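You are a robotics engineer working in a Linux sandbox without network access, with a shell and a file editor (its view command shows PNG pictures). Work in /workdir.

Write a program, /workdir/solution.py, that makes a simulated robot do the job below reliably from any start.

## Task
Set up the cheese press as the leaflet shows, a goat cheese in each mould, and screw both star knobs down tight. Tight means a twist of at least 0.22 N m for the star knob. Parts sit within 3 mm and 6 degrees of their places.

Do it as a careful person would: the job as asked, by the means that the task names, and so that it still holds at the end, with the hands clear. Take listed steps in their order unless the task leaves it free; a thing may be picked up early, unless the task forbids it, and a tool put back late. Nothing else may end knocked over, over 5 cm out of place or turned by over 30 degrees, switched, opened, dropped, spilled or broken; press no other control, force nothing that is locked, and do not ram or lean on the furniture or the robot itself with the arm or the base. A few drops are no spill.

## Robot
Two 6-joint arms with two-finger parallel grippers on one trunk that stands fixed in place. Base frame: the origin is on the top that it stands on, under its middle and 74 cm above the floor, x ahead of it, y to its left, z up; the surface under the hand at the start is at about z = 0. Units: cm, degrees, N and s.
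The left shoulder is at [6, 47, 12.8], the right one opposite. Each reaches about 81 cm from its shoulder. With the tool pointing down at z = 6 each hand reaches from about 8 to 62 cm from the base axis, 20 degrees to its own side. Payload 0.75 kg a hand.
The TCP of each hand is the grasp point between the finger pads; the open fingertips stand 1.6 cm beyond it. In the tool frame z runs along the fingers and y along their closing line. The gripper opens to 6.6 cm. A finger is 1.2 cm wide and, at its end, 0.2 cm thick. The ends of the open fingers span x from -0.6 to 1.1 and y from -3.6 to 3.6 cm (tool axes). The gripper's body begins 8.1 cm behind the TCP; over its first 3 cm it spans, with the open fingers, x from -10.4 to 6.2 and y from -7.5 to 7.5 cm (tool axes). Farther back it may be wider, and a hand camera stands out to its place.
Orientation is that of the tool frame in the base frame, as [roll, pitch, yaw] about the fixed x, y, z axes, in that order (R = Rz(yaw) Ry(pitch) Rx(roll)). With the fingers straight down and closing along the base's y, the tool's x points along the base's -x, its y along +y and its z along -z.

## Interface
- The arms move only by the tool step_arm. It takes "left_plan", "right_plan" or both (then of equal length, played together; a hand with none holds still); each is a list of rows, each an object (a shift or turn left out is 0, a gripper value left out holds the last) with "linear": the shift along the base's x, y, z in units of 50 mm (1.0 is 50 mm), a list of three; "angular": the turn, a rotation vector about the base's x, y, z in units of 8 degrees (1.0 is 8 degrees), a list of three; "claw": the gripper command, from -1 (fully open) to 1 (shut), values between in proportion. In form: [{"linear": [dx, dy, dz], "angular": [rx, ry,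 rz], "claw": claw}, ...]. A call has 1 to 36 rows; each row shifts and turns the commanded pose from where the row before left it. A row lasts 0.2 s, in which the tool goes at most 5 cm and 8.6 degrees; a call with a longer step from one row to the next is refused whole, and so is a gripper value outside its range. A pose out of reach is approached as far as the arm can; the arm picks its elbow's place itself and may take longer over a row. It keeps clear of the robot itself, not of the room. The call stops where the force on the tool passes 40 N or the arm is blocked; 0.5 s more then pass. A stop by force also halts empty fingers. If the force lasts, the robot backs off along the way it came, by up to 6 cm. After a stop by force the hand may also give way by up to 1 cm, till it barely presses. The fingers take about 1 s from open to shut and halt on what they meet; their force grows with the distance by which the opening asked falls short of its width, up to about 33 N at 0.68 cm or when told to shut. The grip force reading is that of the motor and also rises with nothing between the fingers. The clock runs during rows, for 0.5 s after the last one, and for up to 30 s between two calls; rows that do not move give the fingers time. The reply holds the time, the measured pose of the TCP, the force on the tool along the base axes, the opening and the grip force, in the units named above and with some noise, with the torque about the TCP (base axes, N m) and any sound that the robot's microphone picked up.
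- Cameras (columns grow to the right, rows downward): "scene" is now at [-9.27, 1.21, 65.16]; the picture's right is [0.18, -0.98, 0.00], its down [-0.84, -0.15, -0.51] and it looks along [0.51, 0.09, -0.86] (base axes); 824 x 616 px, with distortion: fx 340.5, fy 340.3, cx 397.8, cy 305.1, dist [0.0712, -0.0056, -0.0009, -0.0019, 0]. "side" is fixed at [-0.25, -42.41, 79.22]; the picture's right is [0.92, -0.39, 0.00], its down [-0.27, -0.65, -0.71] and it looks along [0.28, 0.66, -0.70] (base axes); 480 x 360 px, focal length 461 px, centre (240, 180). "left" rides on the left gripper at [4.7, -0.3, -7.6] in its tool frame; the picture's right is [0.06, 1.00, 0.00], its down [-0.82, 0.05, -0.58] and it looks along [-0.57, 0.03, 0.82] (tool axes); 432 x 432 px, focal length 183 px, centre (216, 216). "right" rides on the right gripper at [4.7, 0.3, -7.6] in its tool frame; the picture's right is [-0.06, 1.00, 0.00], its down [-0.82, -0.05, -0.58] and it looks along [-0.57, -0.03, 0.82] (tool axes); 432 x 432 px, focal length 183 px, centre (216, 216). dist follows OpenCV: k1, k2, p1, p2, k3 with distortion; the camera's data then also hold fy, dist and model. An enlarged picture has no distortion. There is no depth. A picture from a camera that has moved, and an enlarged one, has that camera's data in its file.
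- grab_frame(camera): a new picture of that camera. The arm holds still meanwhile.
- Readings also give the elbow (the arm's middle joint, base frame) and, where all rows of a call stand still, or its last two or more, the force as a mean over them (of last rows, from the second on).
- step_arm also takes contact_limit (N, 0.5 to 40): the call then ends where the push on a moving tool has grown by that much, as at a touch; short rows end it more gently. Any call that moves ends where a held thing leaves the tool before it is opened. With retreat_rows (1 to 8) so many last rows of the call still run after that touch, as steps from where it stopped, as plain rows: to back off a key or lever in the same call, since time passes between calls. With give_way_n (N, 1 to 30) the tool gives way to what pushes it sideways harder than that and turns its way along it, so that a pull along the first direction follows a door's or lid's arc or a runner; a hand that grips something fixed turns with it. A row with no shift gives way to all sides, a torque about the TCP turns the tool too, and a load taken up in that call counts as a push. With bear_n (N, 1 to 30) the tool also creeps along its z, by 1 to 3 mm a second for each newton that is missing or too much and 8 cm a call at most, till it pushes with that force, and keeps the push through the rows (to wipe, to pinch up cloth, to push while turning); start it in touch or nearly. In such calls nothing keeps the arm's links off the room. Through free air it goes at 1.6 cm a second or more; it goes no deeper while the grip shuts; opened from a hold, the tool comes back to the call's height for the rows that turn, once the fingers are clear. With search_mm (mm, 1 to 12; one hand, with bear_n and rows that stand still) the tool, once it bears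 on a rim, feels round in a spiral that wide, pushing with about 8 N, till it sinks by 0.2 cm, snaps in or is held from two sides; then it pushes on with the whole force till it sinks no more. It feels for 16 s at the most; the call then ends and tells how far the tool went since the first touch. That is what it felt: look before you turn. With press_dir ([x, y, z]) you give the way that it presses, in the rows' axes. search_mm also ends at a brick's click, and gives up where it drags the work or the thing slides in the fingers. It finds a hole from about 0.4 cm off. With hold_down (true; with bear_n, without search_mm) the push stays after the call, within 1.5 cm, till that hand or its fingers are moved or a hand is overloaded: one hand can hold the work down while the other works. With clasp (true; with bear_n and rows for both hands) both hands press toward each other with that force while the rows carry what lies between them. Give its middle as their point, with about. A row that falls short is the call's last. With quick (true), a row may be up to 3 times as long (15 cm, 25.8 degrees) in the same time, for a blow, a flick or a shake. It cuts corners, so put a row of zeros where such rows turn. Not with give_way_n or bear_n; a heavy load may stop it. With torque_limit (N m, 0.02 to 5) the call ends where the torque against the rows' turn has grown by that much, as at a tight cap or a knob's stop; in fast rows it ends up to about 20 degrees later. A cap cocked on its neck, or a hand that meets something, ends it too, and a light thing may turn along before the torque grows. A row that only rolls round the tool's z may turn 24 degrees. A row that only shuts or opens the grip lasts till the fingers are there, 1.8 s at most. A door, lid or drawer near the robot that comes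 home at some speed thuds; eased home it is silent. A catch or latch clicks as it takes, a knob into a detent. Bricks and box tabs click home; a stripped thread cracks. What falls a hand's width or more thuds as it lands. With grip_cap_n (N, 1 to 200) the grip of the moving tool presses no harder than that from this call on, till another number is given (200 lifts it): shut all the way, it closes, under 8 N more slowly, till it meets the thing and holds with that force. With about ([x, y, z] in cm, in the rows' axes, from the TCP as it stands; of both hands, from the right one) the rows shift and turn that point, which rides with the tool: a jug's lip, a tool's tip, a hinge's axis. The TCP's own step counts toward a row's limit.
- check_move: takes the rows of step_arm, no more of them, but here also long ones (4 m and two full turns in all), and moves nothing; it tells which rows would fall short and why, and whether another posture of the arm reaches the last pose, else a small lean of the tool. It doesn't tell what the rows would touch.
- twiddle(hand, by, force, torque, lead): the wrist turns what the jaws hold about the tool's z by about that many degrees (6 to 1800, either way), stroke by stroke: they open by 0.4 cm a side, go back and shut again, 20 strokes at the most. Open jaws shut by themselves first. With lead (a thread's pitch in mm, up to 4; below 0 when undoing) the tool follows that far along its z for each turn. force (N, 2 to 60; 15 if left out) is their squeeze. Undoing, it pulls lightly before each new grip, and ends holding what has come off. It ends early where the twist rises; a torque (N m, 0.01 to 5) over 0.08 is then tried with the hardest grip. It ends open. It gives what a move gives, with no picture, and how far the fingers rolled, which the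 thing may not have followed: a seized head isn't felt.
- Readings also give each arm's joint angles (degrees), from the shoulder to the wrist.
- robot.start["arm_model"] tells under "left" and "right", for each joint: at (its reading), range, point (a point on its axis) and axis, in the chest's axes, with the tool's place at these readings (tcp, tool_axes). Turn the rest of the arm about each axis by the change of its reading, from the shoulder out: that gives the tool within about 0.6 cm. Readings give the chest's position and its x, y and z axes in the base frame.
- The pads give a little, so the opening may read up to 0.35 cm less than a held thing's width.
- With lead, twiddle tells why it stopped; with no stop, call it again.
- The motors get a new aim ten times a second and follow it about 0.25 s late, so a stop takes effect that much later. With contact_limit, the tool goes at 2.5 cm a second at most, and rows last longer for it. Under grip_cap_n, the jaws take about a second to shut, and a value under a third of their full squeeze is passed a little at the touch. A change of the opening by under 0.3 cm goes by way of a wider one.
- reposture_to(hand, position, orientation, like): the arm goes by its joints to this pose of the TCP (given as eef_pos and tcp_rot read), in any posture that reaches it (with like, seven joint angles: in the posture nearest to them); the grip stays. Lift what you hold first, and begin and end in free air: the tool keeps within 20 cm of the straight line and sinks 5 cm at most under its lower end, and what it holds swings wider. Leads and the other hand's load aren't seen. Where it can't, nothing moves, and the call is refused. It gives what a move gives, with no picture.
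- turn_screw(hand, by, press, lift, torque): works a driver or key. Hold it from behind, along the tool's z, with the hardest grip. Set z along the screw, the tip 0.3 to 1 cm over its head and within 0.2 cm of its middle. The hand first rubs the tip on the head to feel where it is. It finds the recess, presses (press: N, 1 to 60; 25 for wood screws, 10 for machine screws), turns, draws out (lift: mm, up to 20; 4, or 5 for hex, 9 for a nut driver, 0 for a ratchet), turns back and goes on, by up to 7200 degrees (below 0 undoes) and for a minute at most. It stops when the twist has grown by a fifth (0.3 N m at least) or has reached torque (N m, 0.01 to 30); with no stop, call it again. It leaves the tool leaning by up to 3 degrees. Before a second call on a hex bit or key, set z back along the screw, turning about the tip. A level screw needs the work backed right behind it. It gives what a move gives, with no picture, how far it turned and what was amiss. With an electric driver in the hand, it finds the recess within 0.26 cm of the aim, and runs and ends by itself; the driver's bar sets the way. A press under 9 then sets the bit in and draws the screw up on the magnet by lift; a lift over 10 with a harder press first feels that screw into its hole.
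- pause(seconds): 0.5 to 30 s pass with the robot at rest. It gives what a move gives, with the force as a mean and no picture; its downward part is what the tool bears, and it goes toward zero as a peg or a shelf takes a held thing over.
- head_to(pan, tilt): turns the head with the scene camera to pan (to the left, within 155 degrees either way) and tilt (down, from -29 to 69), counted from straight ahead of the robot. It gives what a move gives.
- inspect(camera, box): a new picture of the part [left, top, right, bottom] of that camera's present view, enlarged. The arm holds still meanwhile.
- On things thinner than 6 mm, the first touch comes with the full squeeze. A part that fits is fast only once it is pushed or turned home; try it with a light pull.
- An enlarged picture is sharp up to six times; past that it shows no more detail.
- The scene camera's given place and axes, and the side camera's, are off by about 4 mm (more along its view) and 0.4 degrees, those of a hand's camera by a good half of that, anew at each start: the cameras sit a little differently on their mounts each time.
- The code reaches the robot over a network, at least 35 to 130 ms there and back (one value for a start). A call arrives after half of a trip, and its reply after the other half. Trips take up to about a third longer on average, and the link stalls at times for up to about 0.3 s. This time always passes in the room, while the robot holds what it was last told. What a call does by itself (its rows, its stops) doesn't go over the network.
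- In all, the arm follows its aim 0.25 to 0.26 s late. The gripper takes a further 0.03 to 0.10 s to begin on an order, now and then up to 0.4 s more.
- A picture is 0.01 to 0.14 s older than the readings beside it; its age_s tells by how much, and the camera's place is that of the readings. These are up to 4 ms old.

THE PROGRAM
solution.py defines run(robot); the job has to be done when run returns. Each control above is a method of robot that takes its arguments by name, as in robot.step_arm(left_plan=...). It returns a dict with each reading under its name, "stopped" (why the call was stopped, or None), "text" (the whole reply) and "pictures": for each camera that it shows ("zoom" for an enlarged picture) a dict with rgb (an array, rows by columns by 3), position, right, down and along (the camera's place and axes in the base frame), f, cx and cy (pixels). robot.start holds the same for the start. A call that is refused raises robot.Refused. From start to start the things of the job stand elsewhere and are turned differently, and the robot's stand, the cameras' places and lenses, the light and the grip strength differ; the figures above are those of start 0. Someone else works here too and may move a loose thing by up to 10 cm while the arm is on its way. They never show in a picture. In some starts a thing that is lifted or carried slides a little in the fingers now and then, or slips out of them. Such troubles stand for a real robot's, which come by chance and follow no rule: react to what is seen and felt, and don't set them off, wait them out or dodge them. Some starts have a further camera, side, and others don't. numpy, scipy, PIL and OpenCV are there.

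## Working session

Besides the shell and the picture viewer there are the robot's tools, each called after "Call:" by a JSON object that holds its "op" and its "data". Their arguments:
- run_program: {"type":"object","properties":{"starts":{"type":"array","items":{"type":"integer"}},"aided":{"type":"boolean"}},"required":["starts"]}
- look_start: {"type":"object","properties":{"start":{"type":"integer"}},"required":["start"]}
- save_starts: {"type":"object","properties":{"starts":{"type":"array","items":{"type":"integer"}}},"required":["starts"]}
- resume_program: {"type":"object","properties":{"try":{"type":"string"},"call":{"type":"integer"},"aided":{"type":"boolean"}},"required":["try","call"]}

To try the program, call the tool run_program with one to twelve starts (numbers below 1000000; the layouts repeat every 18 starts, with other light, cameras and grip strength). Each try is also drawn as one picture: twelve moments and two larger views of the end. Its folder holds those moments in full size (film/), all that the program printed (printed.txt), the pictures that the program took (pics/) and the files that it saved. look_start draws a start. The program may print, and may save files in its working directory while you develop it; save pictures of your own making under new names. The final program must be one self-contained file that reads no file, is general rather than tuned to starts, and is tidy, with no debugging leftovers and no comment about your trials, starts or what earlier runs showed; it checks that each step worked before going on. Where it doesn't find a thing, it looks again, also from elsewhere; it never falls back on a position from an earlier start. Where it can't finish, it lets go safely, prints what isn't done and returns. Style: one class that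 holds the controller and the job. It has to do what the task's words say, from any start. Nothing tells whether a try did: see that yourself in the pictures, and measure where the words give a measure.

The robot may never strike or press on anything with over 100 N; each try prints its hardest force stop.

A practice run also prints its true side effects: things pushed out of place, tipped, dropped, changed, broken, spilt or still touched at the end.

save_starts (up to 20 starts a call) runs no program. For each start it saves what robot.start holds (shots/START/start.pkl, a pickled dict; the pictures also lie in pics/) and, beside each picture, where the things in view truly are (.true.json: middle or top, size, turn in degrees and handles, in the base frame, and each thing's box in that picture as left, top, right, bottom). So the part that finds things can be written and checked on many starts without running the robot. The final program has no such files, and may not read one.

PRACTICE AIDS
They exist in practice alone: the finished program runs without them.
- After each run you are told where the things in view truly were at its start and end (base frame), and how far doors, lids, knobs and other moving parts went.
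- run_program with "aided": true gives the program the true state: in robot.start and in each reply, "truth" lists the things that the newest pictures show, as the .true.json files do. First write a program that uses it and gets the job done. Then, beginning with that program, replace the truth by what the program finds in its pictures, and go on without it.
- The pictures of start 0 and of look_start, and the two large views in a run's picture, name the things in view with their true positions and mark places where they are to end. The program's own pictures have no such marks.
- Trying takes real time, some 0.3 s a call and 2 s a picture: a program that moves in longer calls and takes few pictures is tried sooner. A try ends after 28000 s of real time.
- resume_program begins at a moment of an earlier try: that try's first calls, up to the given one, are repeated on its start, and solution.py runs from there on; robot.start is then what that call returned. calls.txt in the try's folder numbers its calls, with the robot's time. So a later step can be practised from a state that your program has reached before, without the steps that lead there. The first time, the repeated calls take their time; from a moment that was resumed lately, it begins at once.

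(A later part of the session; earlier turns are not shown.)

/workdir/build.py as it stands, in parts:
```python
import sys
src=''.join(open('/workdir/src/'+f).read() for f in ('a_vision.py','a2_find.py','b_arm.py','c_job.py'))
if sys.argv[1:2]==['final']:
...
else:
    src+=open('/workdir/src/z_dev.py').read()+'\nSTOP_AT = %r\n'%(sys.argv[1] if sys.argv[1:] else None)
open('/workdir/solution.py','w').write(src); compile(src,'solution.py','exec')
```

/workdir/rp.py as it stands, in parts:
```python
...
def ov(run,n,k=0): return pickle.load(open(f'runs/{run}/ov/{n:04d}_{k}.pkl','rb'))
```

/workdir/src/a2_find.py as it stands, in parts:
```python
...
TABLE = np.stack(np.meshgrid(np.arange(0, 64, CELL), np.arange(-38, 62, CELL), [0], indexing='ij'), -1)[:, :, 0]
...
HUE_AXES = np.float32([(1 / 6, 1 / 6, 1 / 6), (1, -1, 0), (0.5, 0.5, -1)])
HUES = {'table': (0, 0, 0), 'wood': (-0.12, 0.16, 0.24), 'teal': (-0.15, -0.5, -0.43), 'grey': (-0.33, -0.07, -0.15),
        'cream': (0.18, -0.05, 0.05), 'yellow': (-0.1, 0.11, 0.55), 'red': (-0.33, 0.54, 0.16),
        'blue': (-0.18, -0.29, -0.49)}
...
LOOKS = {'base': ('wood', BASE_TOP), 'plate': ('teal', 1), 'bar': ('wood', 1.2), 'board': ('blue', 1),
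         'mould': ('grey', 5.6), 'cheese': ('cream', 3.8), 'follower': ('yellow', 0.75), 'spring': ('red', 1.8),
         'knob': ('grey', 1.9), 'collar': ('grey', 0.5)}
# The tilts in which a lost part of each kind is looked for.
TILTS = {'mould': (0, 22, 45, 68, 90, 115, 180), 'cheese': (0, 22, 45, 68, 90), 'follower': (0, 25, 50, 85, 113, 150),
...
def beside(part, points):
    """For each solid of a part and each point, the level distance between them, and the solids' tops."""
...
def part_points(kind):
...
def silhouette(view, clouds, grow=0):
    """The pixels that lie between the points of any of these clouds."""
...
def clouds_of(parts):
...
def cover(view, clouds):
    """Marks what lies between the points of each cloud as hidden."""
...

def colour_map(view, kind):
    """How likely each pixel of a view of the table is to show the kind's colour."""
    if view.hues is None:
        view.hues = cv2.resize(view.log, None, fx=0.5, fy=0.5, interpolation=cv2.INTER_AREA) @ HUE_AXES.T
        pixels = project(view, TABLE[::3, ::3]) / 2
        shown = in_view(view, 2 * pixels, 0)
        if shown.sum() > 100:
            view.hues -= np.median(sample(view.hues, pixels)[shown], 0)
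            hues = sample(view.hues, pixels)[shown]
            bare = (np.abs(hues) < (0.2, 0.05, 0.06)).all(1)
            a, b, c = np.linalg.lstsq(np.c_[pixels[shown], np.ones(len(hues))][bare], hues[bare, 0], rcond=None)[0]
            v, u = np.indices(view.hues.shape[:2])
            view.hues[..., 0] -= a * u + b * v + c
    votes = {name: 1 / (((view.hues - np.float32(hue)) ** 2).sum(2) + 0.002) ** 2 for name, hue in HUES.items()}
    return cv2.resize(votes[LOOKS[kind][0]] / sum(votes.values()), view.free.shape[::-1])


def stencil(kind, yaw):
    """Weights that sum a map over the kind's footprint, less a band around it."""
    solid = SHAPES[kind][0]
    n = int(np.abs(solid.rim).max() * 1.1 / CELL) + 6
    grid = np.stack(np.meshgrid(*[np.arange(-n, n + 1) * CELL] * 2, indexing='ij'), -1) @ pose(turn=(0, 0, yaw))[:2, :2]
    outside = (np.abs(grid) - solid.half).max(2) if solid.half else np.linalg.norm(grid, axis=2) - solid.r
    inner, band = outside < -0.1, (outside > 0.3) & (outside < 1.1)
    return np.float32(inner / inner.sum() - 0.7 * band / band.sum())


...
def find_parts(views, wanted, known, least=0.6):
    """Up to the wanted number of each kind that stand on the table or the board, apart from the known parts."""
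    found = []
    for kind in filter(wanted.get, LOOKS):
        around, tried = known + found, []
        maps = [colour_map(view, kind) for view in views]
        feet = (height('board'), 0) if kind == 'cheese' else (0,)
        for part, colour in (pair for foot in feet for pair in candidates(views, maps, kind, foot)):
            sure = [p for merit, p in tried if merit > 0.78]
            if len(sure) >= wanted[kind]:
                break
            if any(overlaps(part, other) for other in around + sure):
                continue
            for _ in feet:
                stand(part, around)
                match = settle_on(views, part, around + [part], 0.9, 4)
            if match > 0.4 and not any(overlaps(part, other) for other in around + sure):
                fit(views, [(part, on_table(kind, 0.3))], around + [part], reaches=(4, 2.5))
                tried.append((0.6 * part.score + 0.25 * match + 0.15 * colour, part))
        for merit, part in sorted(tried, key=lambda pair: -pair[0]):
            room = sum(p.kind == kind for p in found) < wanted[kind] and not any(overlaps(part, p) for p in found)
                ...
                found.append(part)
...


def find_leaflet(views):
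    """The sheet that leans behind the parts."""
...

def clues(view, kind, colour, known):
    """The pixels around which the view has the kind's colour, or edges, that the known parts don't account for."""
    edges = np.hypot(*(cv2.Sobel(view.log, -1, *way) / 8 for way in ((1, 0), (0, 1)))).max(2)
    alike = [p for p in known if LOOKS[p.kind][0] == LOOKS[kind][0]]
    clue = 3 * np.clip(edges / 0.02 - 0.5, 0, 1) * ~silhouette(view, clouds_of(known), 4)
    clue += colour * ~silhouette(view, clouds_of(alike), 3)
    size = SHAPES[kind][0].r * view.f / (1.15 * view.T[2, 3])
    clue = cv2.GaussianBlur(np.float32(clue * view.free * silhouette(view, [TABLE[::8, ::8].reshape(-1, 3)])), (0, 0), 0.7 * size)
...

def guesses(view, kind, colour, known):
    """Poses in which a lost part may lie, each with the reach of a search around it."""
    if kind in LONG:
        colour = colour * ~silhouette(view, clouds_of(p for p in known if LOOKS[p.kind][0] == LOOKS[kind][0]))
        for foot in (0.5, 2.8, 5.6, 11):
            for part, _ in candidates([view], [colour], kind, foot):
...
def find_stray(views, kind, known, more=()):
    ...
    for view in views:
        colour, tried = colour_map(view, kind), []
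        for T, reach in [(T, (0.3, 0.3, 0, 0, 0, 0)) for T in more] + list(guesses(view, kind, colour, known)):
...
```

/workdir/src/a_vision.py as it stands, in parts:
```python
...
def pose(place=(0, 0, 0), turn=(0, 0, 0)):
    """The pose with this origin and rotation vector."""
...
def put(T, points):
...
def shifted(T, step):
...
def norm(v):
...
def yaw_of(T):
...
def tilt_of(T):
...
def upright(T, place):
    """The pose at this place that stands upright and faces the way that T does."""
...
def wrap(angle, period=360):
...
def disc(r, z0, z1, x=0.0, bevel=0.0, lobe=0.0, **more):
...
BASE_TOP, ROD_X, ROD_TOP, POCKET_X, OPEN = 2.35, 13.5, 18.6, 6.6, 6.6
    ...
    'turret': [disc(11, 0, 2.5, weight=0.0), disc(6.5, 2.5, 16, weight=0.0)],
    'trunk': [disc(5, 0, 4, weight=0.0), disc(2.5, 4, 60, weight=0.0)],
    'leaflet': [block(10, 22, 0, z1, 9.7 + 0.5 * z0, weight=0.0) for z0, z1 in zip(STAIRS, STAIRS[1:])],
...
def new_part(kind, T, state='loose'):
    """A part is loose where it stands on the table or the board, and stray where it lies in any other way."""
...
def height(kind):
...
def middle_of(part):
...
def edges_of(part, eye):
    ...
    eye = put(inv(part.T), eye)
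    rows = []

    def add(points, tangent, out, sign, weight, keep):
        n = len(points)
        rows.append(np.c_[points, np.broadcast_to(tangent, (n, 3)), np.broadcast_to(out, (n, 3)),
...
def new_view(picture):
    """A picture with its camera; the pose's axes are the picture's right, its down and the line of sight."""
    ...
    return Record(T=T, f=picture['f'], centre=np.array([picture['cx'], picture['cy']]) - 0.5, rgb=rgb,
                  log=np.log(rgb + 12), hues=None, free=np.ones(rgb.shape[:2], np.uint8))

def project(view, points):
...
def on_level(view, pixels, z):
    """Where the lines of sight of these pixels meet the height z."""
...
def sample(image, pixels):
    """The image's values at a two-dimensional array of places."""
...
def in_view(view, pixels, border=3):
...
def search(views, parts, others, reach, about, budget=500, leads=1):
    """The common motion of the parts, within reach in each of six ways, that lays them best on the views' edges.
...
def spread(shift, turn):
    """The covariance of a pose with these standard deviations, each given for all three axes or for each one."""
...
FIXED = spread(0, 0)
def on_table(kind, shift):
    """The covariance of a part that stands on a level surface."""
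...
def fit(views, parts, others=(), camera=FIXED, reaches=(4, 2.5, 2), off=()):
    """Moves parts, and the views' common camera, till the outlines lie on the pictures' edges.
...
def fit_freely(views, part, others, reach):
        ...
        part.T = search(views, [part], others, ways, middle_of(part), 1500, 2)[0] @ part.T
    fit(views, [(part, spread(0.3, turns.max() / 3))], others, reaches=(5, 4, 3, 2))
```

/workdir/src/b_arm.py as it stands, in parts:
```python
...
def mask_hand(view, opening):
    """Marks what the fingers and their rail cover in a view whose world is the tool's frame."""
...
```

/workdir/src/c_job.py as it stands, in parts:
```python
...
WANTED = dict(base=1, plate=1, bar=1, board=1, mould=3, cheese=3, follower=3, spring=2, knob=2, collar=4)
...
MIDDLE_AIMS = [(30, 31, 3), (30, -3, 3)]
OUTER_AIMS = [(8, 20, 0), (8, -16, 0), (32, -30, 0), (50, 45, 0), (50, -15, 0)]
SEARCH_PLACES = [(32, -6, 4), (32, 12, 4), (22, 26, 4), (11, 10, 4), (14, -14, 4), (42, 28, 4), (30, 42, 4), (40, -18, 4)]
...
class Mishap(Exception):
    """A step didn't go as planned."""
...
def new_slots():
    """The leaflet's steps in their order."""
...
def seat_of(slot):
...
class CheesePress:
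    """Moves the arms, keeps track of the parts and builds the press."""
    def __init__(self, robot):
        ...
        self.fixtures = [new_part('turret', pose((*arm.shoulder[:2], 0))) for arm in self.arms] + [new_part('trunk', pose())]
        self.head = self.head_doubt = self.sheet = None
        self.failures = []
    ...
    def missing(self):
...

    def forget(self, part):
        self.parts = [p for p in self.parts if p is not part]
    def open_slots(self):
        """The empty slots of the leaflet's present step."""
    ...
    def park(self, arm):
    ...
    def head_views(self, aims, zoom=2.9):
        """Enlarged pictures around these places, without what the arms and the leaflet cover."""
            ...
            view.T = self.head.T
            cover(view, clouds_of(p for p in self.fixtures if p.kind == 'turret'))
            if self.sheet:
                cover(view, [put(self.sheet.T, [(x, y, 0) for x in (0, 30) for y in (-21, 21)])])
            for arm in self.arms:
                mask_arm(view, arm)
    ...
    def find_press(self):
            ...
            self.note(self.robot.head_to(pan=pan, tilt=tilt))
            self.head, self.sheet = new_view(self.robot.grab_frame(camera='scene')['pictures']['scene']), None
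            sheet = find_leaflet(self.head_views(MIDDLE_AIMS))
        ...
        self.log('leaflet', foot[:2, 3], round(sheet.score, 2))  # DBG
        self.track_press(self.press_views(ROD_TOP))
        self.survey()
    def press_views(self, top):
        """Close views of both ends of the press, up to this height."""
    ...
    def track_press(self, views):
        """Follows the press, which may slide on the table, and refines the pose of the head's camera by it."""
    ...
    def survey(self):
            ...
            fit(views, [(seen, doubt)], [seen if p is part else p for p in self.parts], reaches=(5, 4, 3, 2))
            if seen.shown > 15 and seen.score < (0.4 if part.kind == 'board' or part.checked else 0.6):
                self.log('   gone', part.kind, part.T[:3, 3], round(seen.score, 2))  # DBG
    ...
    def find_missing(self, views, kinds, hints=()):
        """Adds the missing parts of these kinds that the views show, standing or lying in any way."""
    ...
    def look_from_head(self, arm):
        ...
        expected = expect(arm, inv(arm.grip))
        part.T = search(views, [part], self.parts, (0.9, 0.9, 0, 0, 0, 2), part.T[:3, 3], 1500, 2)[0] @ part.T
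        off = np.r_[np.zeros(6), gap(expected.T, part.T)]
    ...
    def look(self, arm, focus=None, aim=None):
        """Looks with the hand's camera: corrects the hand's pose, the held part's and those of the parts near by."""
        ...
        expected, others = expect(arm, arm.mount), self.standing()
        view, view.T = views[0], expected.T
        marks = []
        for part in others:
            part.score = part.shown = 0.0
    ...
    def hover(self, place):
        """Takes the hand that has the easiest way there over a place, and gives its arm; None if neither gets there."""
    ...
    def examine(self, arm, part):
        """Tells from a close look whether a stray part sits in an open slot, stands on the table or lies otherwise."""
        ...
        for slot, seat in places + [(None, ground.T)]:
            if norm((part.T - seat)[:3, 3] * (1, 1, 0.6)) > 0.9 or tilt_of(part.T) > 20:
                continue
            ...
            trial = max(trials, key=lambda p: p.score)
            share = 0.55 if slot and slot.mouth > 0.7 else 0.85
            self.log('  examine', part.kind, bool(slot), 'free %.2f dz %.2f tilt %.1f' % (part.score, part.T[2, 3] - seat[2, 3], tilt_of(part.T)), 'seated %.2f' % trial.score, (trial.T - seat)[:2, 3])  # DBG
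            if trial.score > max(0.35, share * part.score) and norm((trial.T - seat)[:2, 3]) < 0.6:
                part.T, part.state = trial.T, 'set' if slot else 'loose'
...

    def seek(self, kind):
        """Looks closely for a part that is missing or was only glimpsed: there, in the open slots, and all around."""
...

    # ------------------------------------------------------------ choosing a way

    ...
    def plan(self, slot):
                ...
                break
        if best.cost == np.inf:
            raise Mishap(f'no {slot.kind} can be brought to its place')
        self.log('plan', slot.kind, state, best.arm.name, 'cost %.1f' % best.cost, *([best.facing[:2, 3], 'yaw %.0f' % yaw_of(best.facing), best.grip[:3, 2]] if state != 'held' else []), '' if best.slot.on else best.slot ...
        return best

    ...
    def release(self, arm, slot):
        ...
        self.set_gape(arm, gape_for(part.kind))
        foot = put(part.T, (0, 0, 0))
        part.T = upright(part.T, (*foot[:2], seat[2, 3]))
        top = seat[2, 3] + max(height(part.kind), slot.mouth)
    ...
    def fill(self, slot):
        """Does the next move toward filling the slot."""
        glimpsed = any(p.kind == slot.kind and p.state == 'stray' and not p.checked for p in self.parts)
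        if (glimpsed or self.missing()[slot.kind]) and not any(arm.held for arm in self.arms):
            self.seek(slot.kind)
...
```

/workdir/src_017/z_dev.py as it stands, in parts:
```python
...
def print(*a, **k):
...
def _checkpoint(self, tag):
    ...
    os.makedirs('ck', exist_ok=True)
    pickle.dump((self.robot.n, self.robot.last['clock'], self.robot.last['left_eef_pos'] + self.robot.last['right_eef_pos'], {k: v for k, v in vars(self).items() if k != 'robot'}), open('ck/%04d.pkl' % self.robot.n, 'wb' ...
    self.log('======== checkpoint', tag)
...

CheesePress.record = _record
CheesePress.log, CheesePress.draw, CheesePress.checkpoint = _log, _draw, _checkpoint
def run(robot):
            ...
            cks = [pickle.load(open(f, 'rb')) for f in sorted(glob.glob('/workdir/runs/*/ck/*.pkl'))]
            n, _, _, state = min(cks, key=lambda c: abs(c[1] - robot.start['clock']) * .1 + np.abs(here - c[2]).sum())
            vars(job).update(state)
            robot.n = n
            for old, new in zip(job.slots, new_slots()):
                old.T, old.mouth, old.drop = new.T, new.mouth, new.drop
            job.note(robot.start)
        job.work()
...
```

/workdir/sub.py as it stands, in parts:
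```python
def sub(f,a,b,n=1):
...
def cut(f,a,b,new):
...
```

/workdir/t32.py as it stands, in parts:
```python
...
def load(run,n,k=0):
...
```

```bash
cd /workdir; python3 - <<'E'
from sub import *
sub('a_vision.py',"disc(2.5, 4, 60, weight=0.0)]","disc(2.5, 4, 13, weight=0.0)]")
# colour maps
cut('a2_find.py','def colour_map','def stencil','''def read_colours(view, known):
    """Notes how likely each pixel of a view is to show each colour; the bare table is the measure."""
    hues = cv2.resize(view.log, None, fx=0.5, fy=0.5, interpolation=cv2.INTER_AREA) @ HUE_AXES.T
    pixels = project(view, TABLE[::3, ::3])
    shown = in_view(view, pixels, 0) & (sample(np.float32(silhouette(view, clouds_of(known), 3)), pixels) == 0)
    if shown.sum() > 100:
        hues -= np.median(sample(hues, pixels / 2)[shown], 0)
        seen = sample(hues, pixels / 2)[shown]
        bare = (np.abs(seen) < (0.2, 0.05, 0.06)).all(1)
        a, b, c = np.linalg.lstsq(np.c_[pixels[shown] / 2, np.ones(len(seen))][bare], seen[bare, 0], rcond=None)[0]
        v, u = np.indices(hues.shape[:2])
        hues[..., 0] -= a * u + b * v + c
    votes = {name: 1 / (((hues - np.float32(hue)) ** 2).sum(2) + 0.002) ** 2 for name, hue in HUES.items()}
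    total = sum(votes.values())
    view.colours = {name: vote / total for name, vote in votes.items()}


def colour_map(view, *names):
    return cv2.resize(sum(view.colours[name] for name in names), view.free.shape[::-1])


''')
sub('a_vision.py',"hues=None, ","")
sub('a2_find.py','''    found = []
    for kind in filter(wanted.get, LOOKS):
        around, tried = known + found, []
        maps = [colour_map(view, kind) for view in views]''','''    found = []
    for view in views:
        read_colours(view, known)
    for kind in filter(wanted.get, LOOKS):
        around, tried = known + found, []
        maps = [colour_map(view, LOOKS[kind][0]) for view in views]''')
sub('a2_find.py','''# The tilts in which''','''# The colours that a pale part may also show, with the light on its side.
PALE = {'mould': ('cream', 'table'), 'cheese': ('table',)}
# The tilts in which''')
sub('a2_find.py','''def clues(view, kind, colour, known):''','''def clues(view, kind, known):''')
sub('a2_find.py','''    clue = 3 * np.clip(edges / 0.02 - 0.5, 0, 1) * ~silhouette(view, clouds_of(known), 4)
    clue += colour * ~silhouette(view, clouds_of(alike), 3)
''','''    alike = [p for p in known if LOOKS[p.kind][0] in (LOOKS[kind][0], *PALE.get(kind, ()))]
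    colour = colour_map(view, LOOKS[kind][0]) * ~silhouette(view, clouds_of(p for p in alike if p.kind == kind), 3)
    if kind in PALE:
        colour += colour_map(view, *PALE[kind]) * silhouette(view, clouds_of(known)) * ~silhouette(view, clouds_of(alike), 3)
    clue = colour + 3 * np.clip(edges / 0.02 - 0.5, 0, 1) * ~silhouette(view, clouds_of(known), 4)
''')
sub('a2_find.py','''    alike = [p for p in known if LOOKS[p.kind][0] == LOOKS[kind][0]]
    alike =''','''    alike =''')
sub('a2_find.py',"colour = colour_map(view, LOOKS[kind][0]) * ~silhouette(view, clouds_of(p for p in alike if p.kind == kind), 3)","colour = odd_colour(view, kind, known)")
sub('a2_find.py','''def clues(view''','''def odd_colour(view, kind, known):
    """How likely each pixel is to show the kind's colour where no known part of that colour is."""
    colour = LOOKS[kind][0]
    return colour_map(view, colour) * ~silhouette(view, clouds_of(p for p in known if LOOKS[p.kind][0] == colour), 3)


def clues(view''')
sub('a2_find.py','''def guesses(view, kind, colour, known):''','''def guesses(view, kind, known):''')
sub('a2_find.py','''        colour = colour * ~silhouette(view, clouds_of(p for p in known if LOOKS[p.kind][0] == LOOKS[kind][0]))
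''','''        colour = odd_colour(view, kind, known)
''')
sub('a2_find.py',"clues(view, kind, colour, known):\n        for foot","clues(view, kind, known):\n        for foot")
sub('a2_find.py','''        colour, tried = colour_map(view, kind), []''','''        read_colours(view, known)
        colour, tried = colour_map(view, LOOKS[kind][0], *PALE.get(kind, ())), []''')
sub('a2_find.py',"guesses(view, kind, colour, known)","guesses(view, kind, known)")
sub('a_vision.py','''    fit(views, [(part, spread(0.3, turns.max() / 3))], others, reaches=(5, 4, 3, 2))
''','''    if part.kind == 'knob':
        spins = [new_part('knob', part.T @ pose(turn=(0, 0, a))) for a in range(0, 60, 10)]
        fit(views, [(spin, FIXED) for spin in spins], [p for p in others if p is not part], reaches=(2,))
        part.T = max(spins, key=lambda spin: spin.score).T
    fit(views, [(part, spread(0.3, turns.max() / 3))], others, reaches=(5, 4, 3, 2))
''')
sub('b_arm.py',"    rows = []\n    for part in parts:\n        gaps, tops = beside(part, points)\n        room","    rows = [np.full(len(points), np.inf)]\n    for part in parts:\n        gaps, tops = beside(part, points)\n        room")

sub('c_job.py','''            cover(view, clouds_of(p for p in self.fixtures if p.kind == 'turret'))
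            if self.sheet:
                cover(view, [put(self.sheet.T, [(x, y, 0) for x in (0, 30) for y in (-21, 21)])])
''','''            cover(view, clouds_of(self.fixtures))
''')
sub('c_job.py',"self.head = self.head_doubt = self.sheet = None","self.head = self.head_doubt = None")
cut('c_job.py',"            self.head, self.sheet = new_view","        self.track_press(self.press_views(ROD_TOP))",'''            self.head = new_view(self.robot.grab_frame(camera='scene')['pictures']['scene'])
            views = self.head_views(MIDDLE_AIMS)
            sheet = find_leaflet(views)
            leaflet = new_part('leaflet', upright(sheet.T, sheet.T[:3, 3]))
            for view in views if sheet.score > 0.5 else ():
                cover(view, clouds_of([leaflet]))
            parts = find_parts(views, WANTED, [], 0.45)
            base = next((p for p in parts if p.kind == 'base'), None)
            if base:
                break
        else:
            raise Mishap('the base is not to be seen')
        foot = project(views[0], leaflet.T[:3, 3])
        for reaches in ((7, 5, 4), (3, 2)):
            fit(views, [(p, on_table(p.kind, 0.5)) for p in parts], parts, spread((0, 0, 0.6), (0.4, 0.4, 0)), reaches)
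        self.head.T, self.head_doubt = views[0].T, spread(0.3, 0.25)
        leaflet.T[:3, 3] = on_level(views[0], foot, 0)
        if sheet.score <= 0.5:
            leaflet.T[0, 3] = max(put(p.T, part_points(p.kind))[:, 0].max() for p in parts) + 1.3
        base.T = pose(base.T[:3, 3], (0, 0, wrap(yaw_of(base.T) + 90, 180) - 90))
        base.state, self.slots[0].part, self.parts = 'anchor', base, parts
        self.fixtures.append(leaflet)
        self.log('leaflet', leaflet.T[:2, 3], round(sheet.score, 2))  # DBG
''')
sub('c_job.py',"part.checked else 0.6):","part.checked else 0.55):")
sub('c_job.py','''        view, view.T = views[0], expected.T
        marks = []
''','''        view, marks = views[0], []
        view.T = expected.T
''')
sub('c_job.py',"part.T = search(views, [part], self.parts, (0.9, 0.9, 0, 0, 0, 2), part.T[:3, 3], 1500, 2)[0] @ part.T","part.T = expected.T\n        part.T = search(views, [part], self.parts, (0.9, 0.9, 0, 0, 0, 2), part.T[:3, 3], 1500, 2)[0] @ part.T")
sub('c_job.py',"> 0.9 or tilt_of(part.T) > 20:","> 1.5 or tilt_of(part.T) > 30:")
sub('c_job.py',"share = 0.55 if slot and slot.mouth > 0.7 else 0.85","share = 0.5 if slot and slot.mouth > 0.7 else 0.85")
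sub('c_job.py',"if trial.score > max(0.35, share * part.score)","if trial.score > share * max(part.score, 0.6)")
cut('c_job.py',"    def seek(self, kind):","    # ------------------------------------------------------------ choosing",'''    def seek_at(self, kind, place, hint=None):
        """Looks from above a place, with a hand, for missing parts of a kind; the hint is what the head saw there."""
        arm = self.hover(place)
        self.forget(hint)
        if arm:
            views = self.look(arm)
            cover(views[0], clouds_of(self.fixtures))
            self.find_missing(views, [kind], [hint.T] if hint else [])

    def seek(self, kind):
        """Looks for a part that is missing or was only glimpsed: where that was, in the open slots, and all around."""
        for hint in self.glimpsed(kind):
            self.seek_at(kind, middle_of(hint), hint)
        for slot in self.open_slots():
            if self.missing()[kind]:
                self.seek_at(kind, put(seat_of(slot), (0, 0, height(kind))))
        if self.missing()[kind]:
            for arm in self.arms:
                self.park(arm)
            self.find_missing(self.head_views(OUTER_AIMS), [kind])
        for place in np.array(SEARCH_PLACES, float):
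            if self.missing()[kind]:
                self.seek_at(kind, place)
        for part in self.glimpsed(kind):
            arm = self.hover(middle_of(part))
            if arm:
                self.examine(arm, part)
        if self.missing()[kind] or self.glimpsed(kind):
            raise Mishap(f'a {kind} is not to be found')

''')
sub('c_job.py','''    def forget(self, part):''','''    def glimpsed(self, kind):
        """The stray parts of a kind that no hand has looked at closely."""
        return [p for p in self.parts if p.kind == kind and p.state == 'stray' and not p.checked]

    def forget(self, part):''')
sub('c_job.py','''        glimpsed = any(p.kind == slot.kind and p.state == 'stray' and not p.checked for p in self.parts)
        if (glimpsed or''','''        if (self.glimpsed(slot.kind) or''')
sub('c_job.py','''        if best.cost == np.inf:
            raise Mishap(f'no {slot.kind} can''','''        if best.cost == np.inf:
            for part in parts:
                part.checked = False
            raise Mishap(f'no {slot.kind} can''')
sub('c_job.py','''        foot = put(part.T, (0, 0, 0))
        part.T = upright(part.T, (*foot[:2], seat[2, 3]))''','''        part.T = upright(part.T, (*part.T[:2, 3], seat[2, 3]))''')
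sub('z_dev.py','''CheesePress.record = _record''','''def _trouble(self, way):
    pass


CheesePress.record, CheesePress.trouble = _record, _trouble''')
sub('z_dev.py','''            for old, new in zip(job.slots, new_slots()):
                old.T, old.mouth, old.drop = new.T, new.mouth, new.drop
''','')
sub('z_dev.py',"if k != 'robot'}","if k not in ('robot', 'head')}, self.head and (self.head.T, self.head.f, self.head.centre, self.head.free.shape)")
sub('z_dev.py',"n, _, _, state = min(cks,","n, _, _, state, head = min((c for c in cks if len(c) == 5),")
sub('z_dev.py',"            robot.n = n\n","            job.head = Record(T=head[0], f=head[1], centre=head[2], free=np.ones(head[3], np.uint8))\n            robot.n = n\n")
E
python3 build.py
cat > t37.py <<'E'
from t32 import *
import re,glob
res=[]
for run in ['015_start0','015_start5','015_start3','015_start4','015_start7','015_start10','017_start5']:
    for l in open(f'runs/{run}/log.txt'):
        if ' look ' in l and 'kno:' in l:
            n=int(l.split()[0]); name=l.split()[3]
            ks=sorted(glob.glob(f'runs/{run}/ov/{n:04d}_*.pkl')); k=len(ks)-1
            o=ov(run,n,k); c=o['views'][0]['T']
            if not any(kk=='knob' and st=='loose' and norm((T-c)[:3,3])<21 for kk,T,st in o['parts']): continue
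            vs,ps,o=load(run,n,k); a=[a for a in o['arms'] if a['name']==name][0]
            for v in vs:
                T=v.T; v.T=a['mount']; mask_hand(v,a['opening']); v.T=T
            for p in ps:
                if p.kind=='knob' and p.state=='loose' and norm((p.T-c)[:3,3])<21:
                    T0=p.T; out=[]
                    for dz in (0,.1,.2,.3,.4):
                        ray=middle_of(new_part('knob',T0))-c[:3,3]
                        p.T=shifted(T0,ray*dz/ray[2]); fit(vs,[(p,on_table('knob',.3))],ps); out.append(p.score)
                    fit(vs,[(p,spread(.3,(0,0,5)))],ps)
                    if p.shown>25: res.append(out+[p.T[2,3]]); print(run,n,len(vs),len(ps),round(p.shown),np.array(out),'z %.2f'%p.T[2,3])
print(np.mean(res,0),np.median(res,0))
E
python3 t37.py | tail -40
```

```text
015_start5 72 2 10 26 [0.69 0.69 0.77 0.77 0.77] z 0.39
015_start5 607 1 6 35 [0.91 0.89 0.79 0.71 0.65] z 0.09
015_start5 610 2 5 27 [0.96 0.89 0.81 0.69 0.62] z 0.08
015_start5 621 2 5 29 [0.86 0.79 0.72 0.54 0.52] z 0.09
015_start5 654 1 4 58 [0.86 0.81 0.74 0.71 0.68] z 0.01
015_start5 654 1 4 52 [0.87 0.88 0.87 0.76 0.69] z 0.16
015_start5 657 2 4 71 [0.81 0.79 0.77 0.67 0.57] z 0.11
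015_start5 657 2 4 33 [0.82 0.85 0.82 0.76 0.78] z 0.22
015_start5 672 2 4 63 [0.83 0.78 0.76 0.59 0.46] z -0.00
015_start5 672 2 4 26 [0.86 0.89 0.89 0.88 0.92] z 0.29
015_start5 749 1 3 69 [1.   1.   1.   0.79 0.59] z 0.05
015_start5 752 2 3 35 [0.69 0.61 0.72 0.69 0.71] z 0.46
015_start5 752 2 3 95 [0.97 0.95 0.76 0.62 0.58] z 0.05
015_start5 768 2 2 33 [0.77 0.71 0.7  0.6  0.77] z 0.45
015_start5 768 2 2 89 [1.   0.92 0.66 0.57 0.53] z 0.01
015_start5 909 1 2 60 [0.97 0.97 0.87 0.8  0.77] z 0.06
015_start5 913 2 1 120 [0.81 0.8  0.83 0.74 0.56] z 0.14
015_start5 958 2 3 120 [0.85 0.81 0.62 0.55 0.51] z -0.02
015_start5 965 1 8 60 [0.83 0.78 0.75 0.7  0.6 ] z -0.11
015_start5 968 2 6 120 [0.82 0.85 0.81 0.68 0.53] z 0.15
015_start3 69 2 10 34 [0.94 0.97 0.94 0.91 0.88] z 0.18
015_start3 83 2 8 35 [0.97 0.97 0.93 0.9  0.85] z 0.15
015_start4 81 2 8 31 [0.74 0.77 0.8  0.77 0.84] z 0.32
015_start7 91 1 9 56 [0.98 0.95 0.91 0.88 0.82] z 0.13
015_start7 91 1 9 51 [0.98 0.94 0.86 0.86 0.75] z 0.08
015_start7 96 2 9 53 [0.91 0.91 0.89 0.73 0.64] z 0.10
015_start7 96 2 9 72 [0.82 0.81 0.85 0.81 0.72] z 0.12
015_start7 111 2 7 56 [0.95 0.93 0.82 0.73 0.61] z 0.07
015_start7 111 2 7 112 [0.47 0.45 0.44 0.44 0.43] z 0.25
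015_start7 138 2 14 89 [0.8  0.8  0.8  0.83 0.85] z 0.26
015_start7 154 2 11 56 [0.57 0.57 0.57 0.57 0.56] z 0.35
017_start5 67 289
017_start5 965 1 7 59 [0.97 0.83 0.8  0.71 0.62] z -0.04
017_start5 67 289
017_start5 970 2 6 118 [0.81 0.82 0.85 0.64 0.55] z 0.17
017_start5 67 289
017_start5 1026 1 1 60 [1.   0.98 0.88 0.77 0.73] z 0.05
017_start5 67 289
017_start5 1031 2 1 120 [0.86 0.83 0.85 0.72 0.5 ] z 0.11
[0.84 0.82 0.78 0.71 0.65 0.14] [0.86 0.82 0.8  0.72 0.63 0.11]
```

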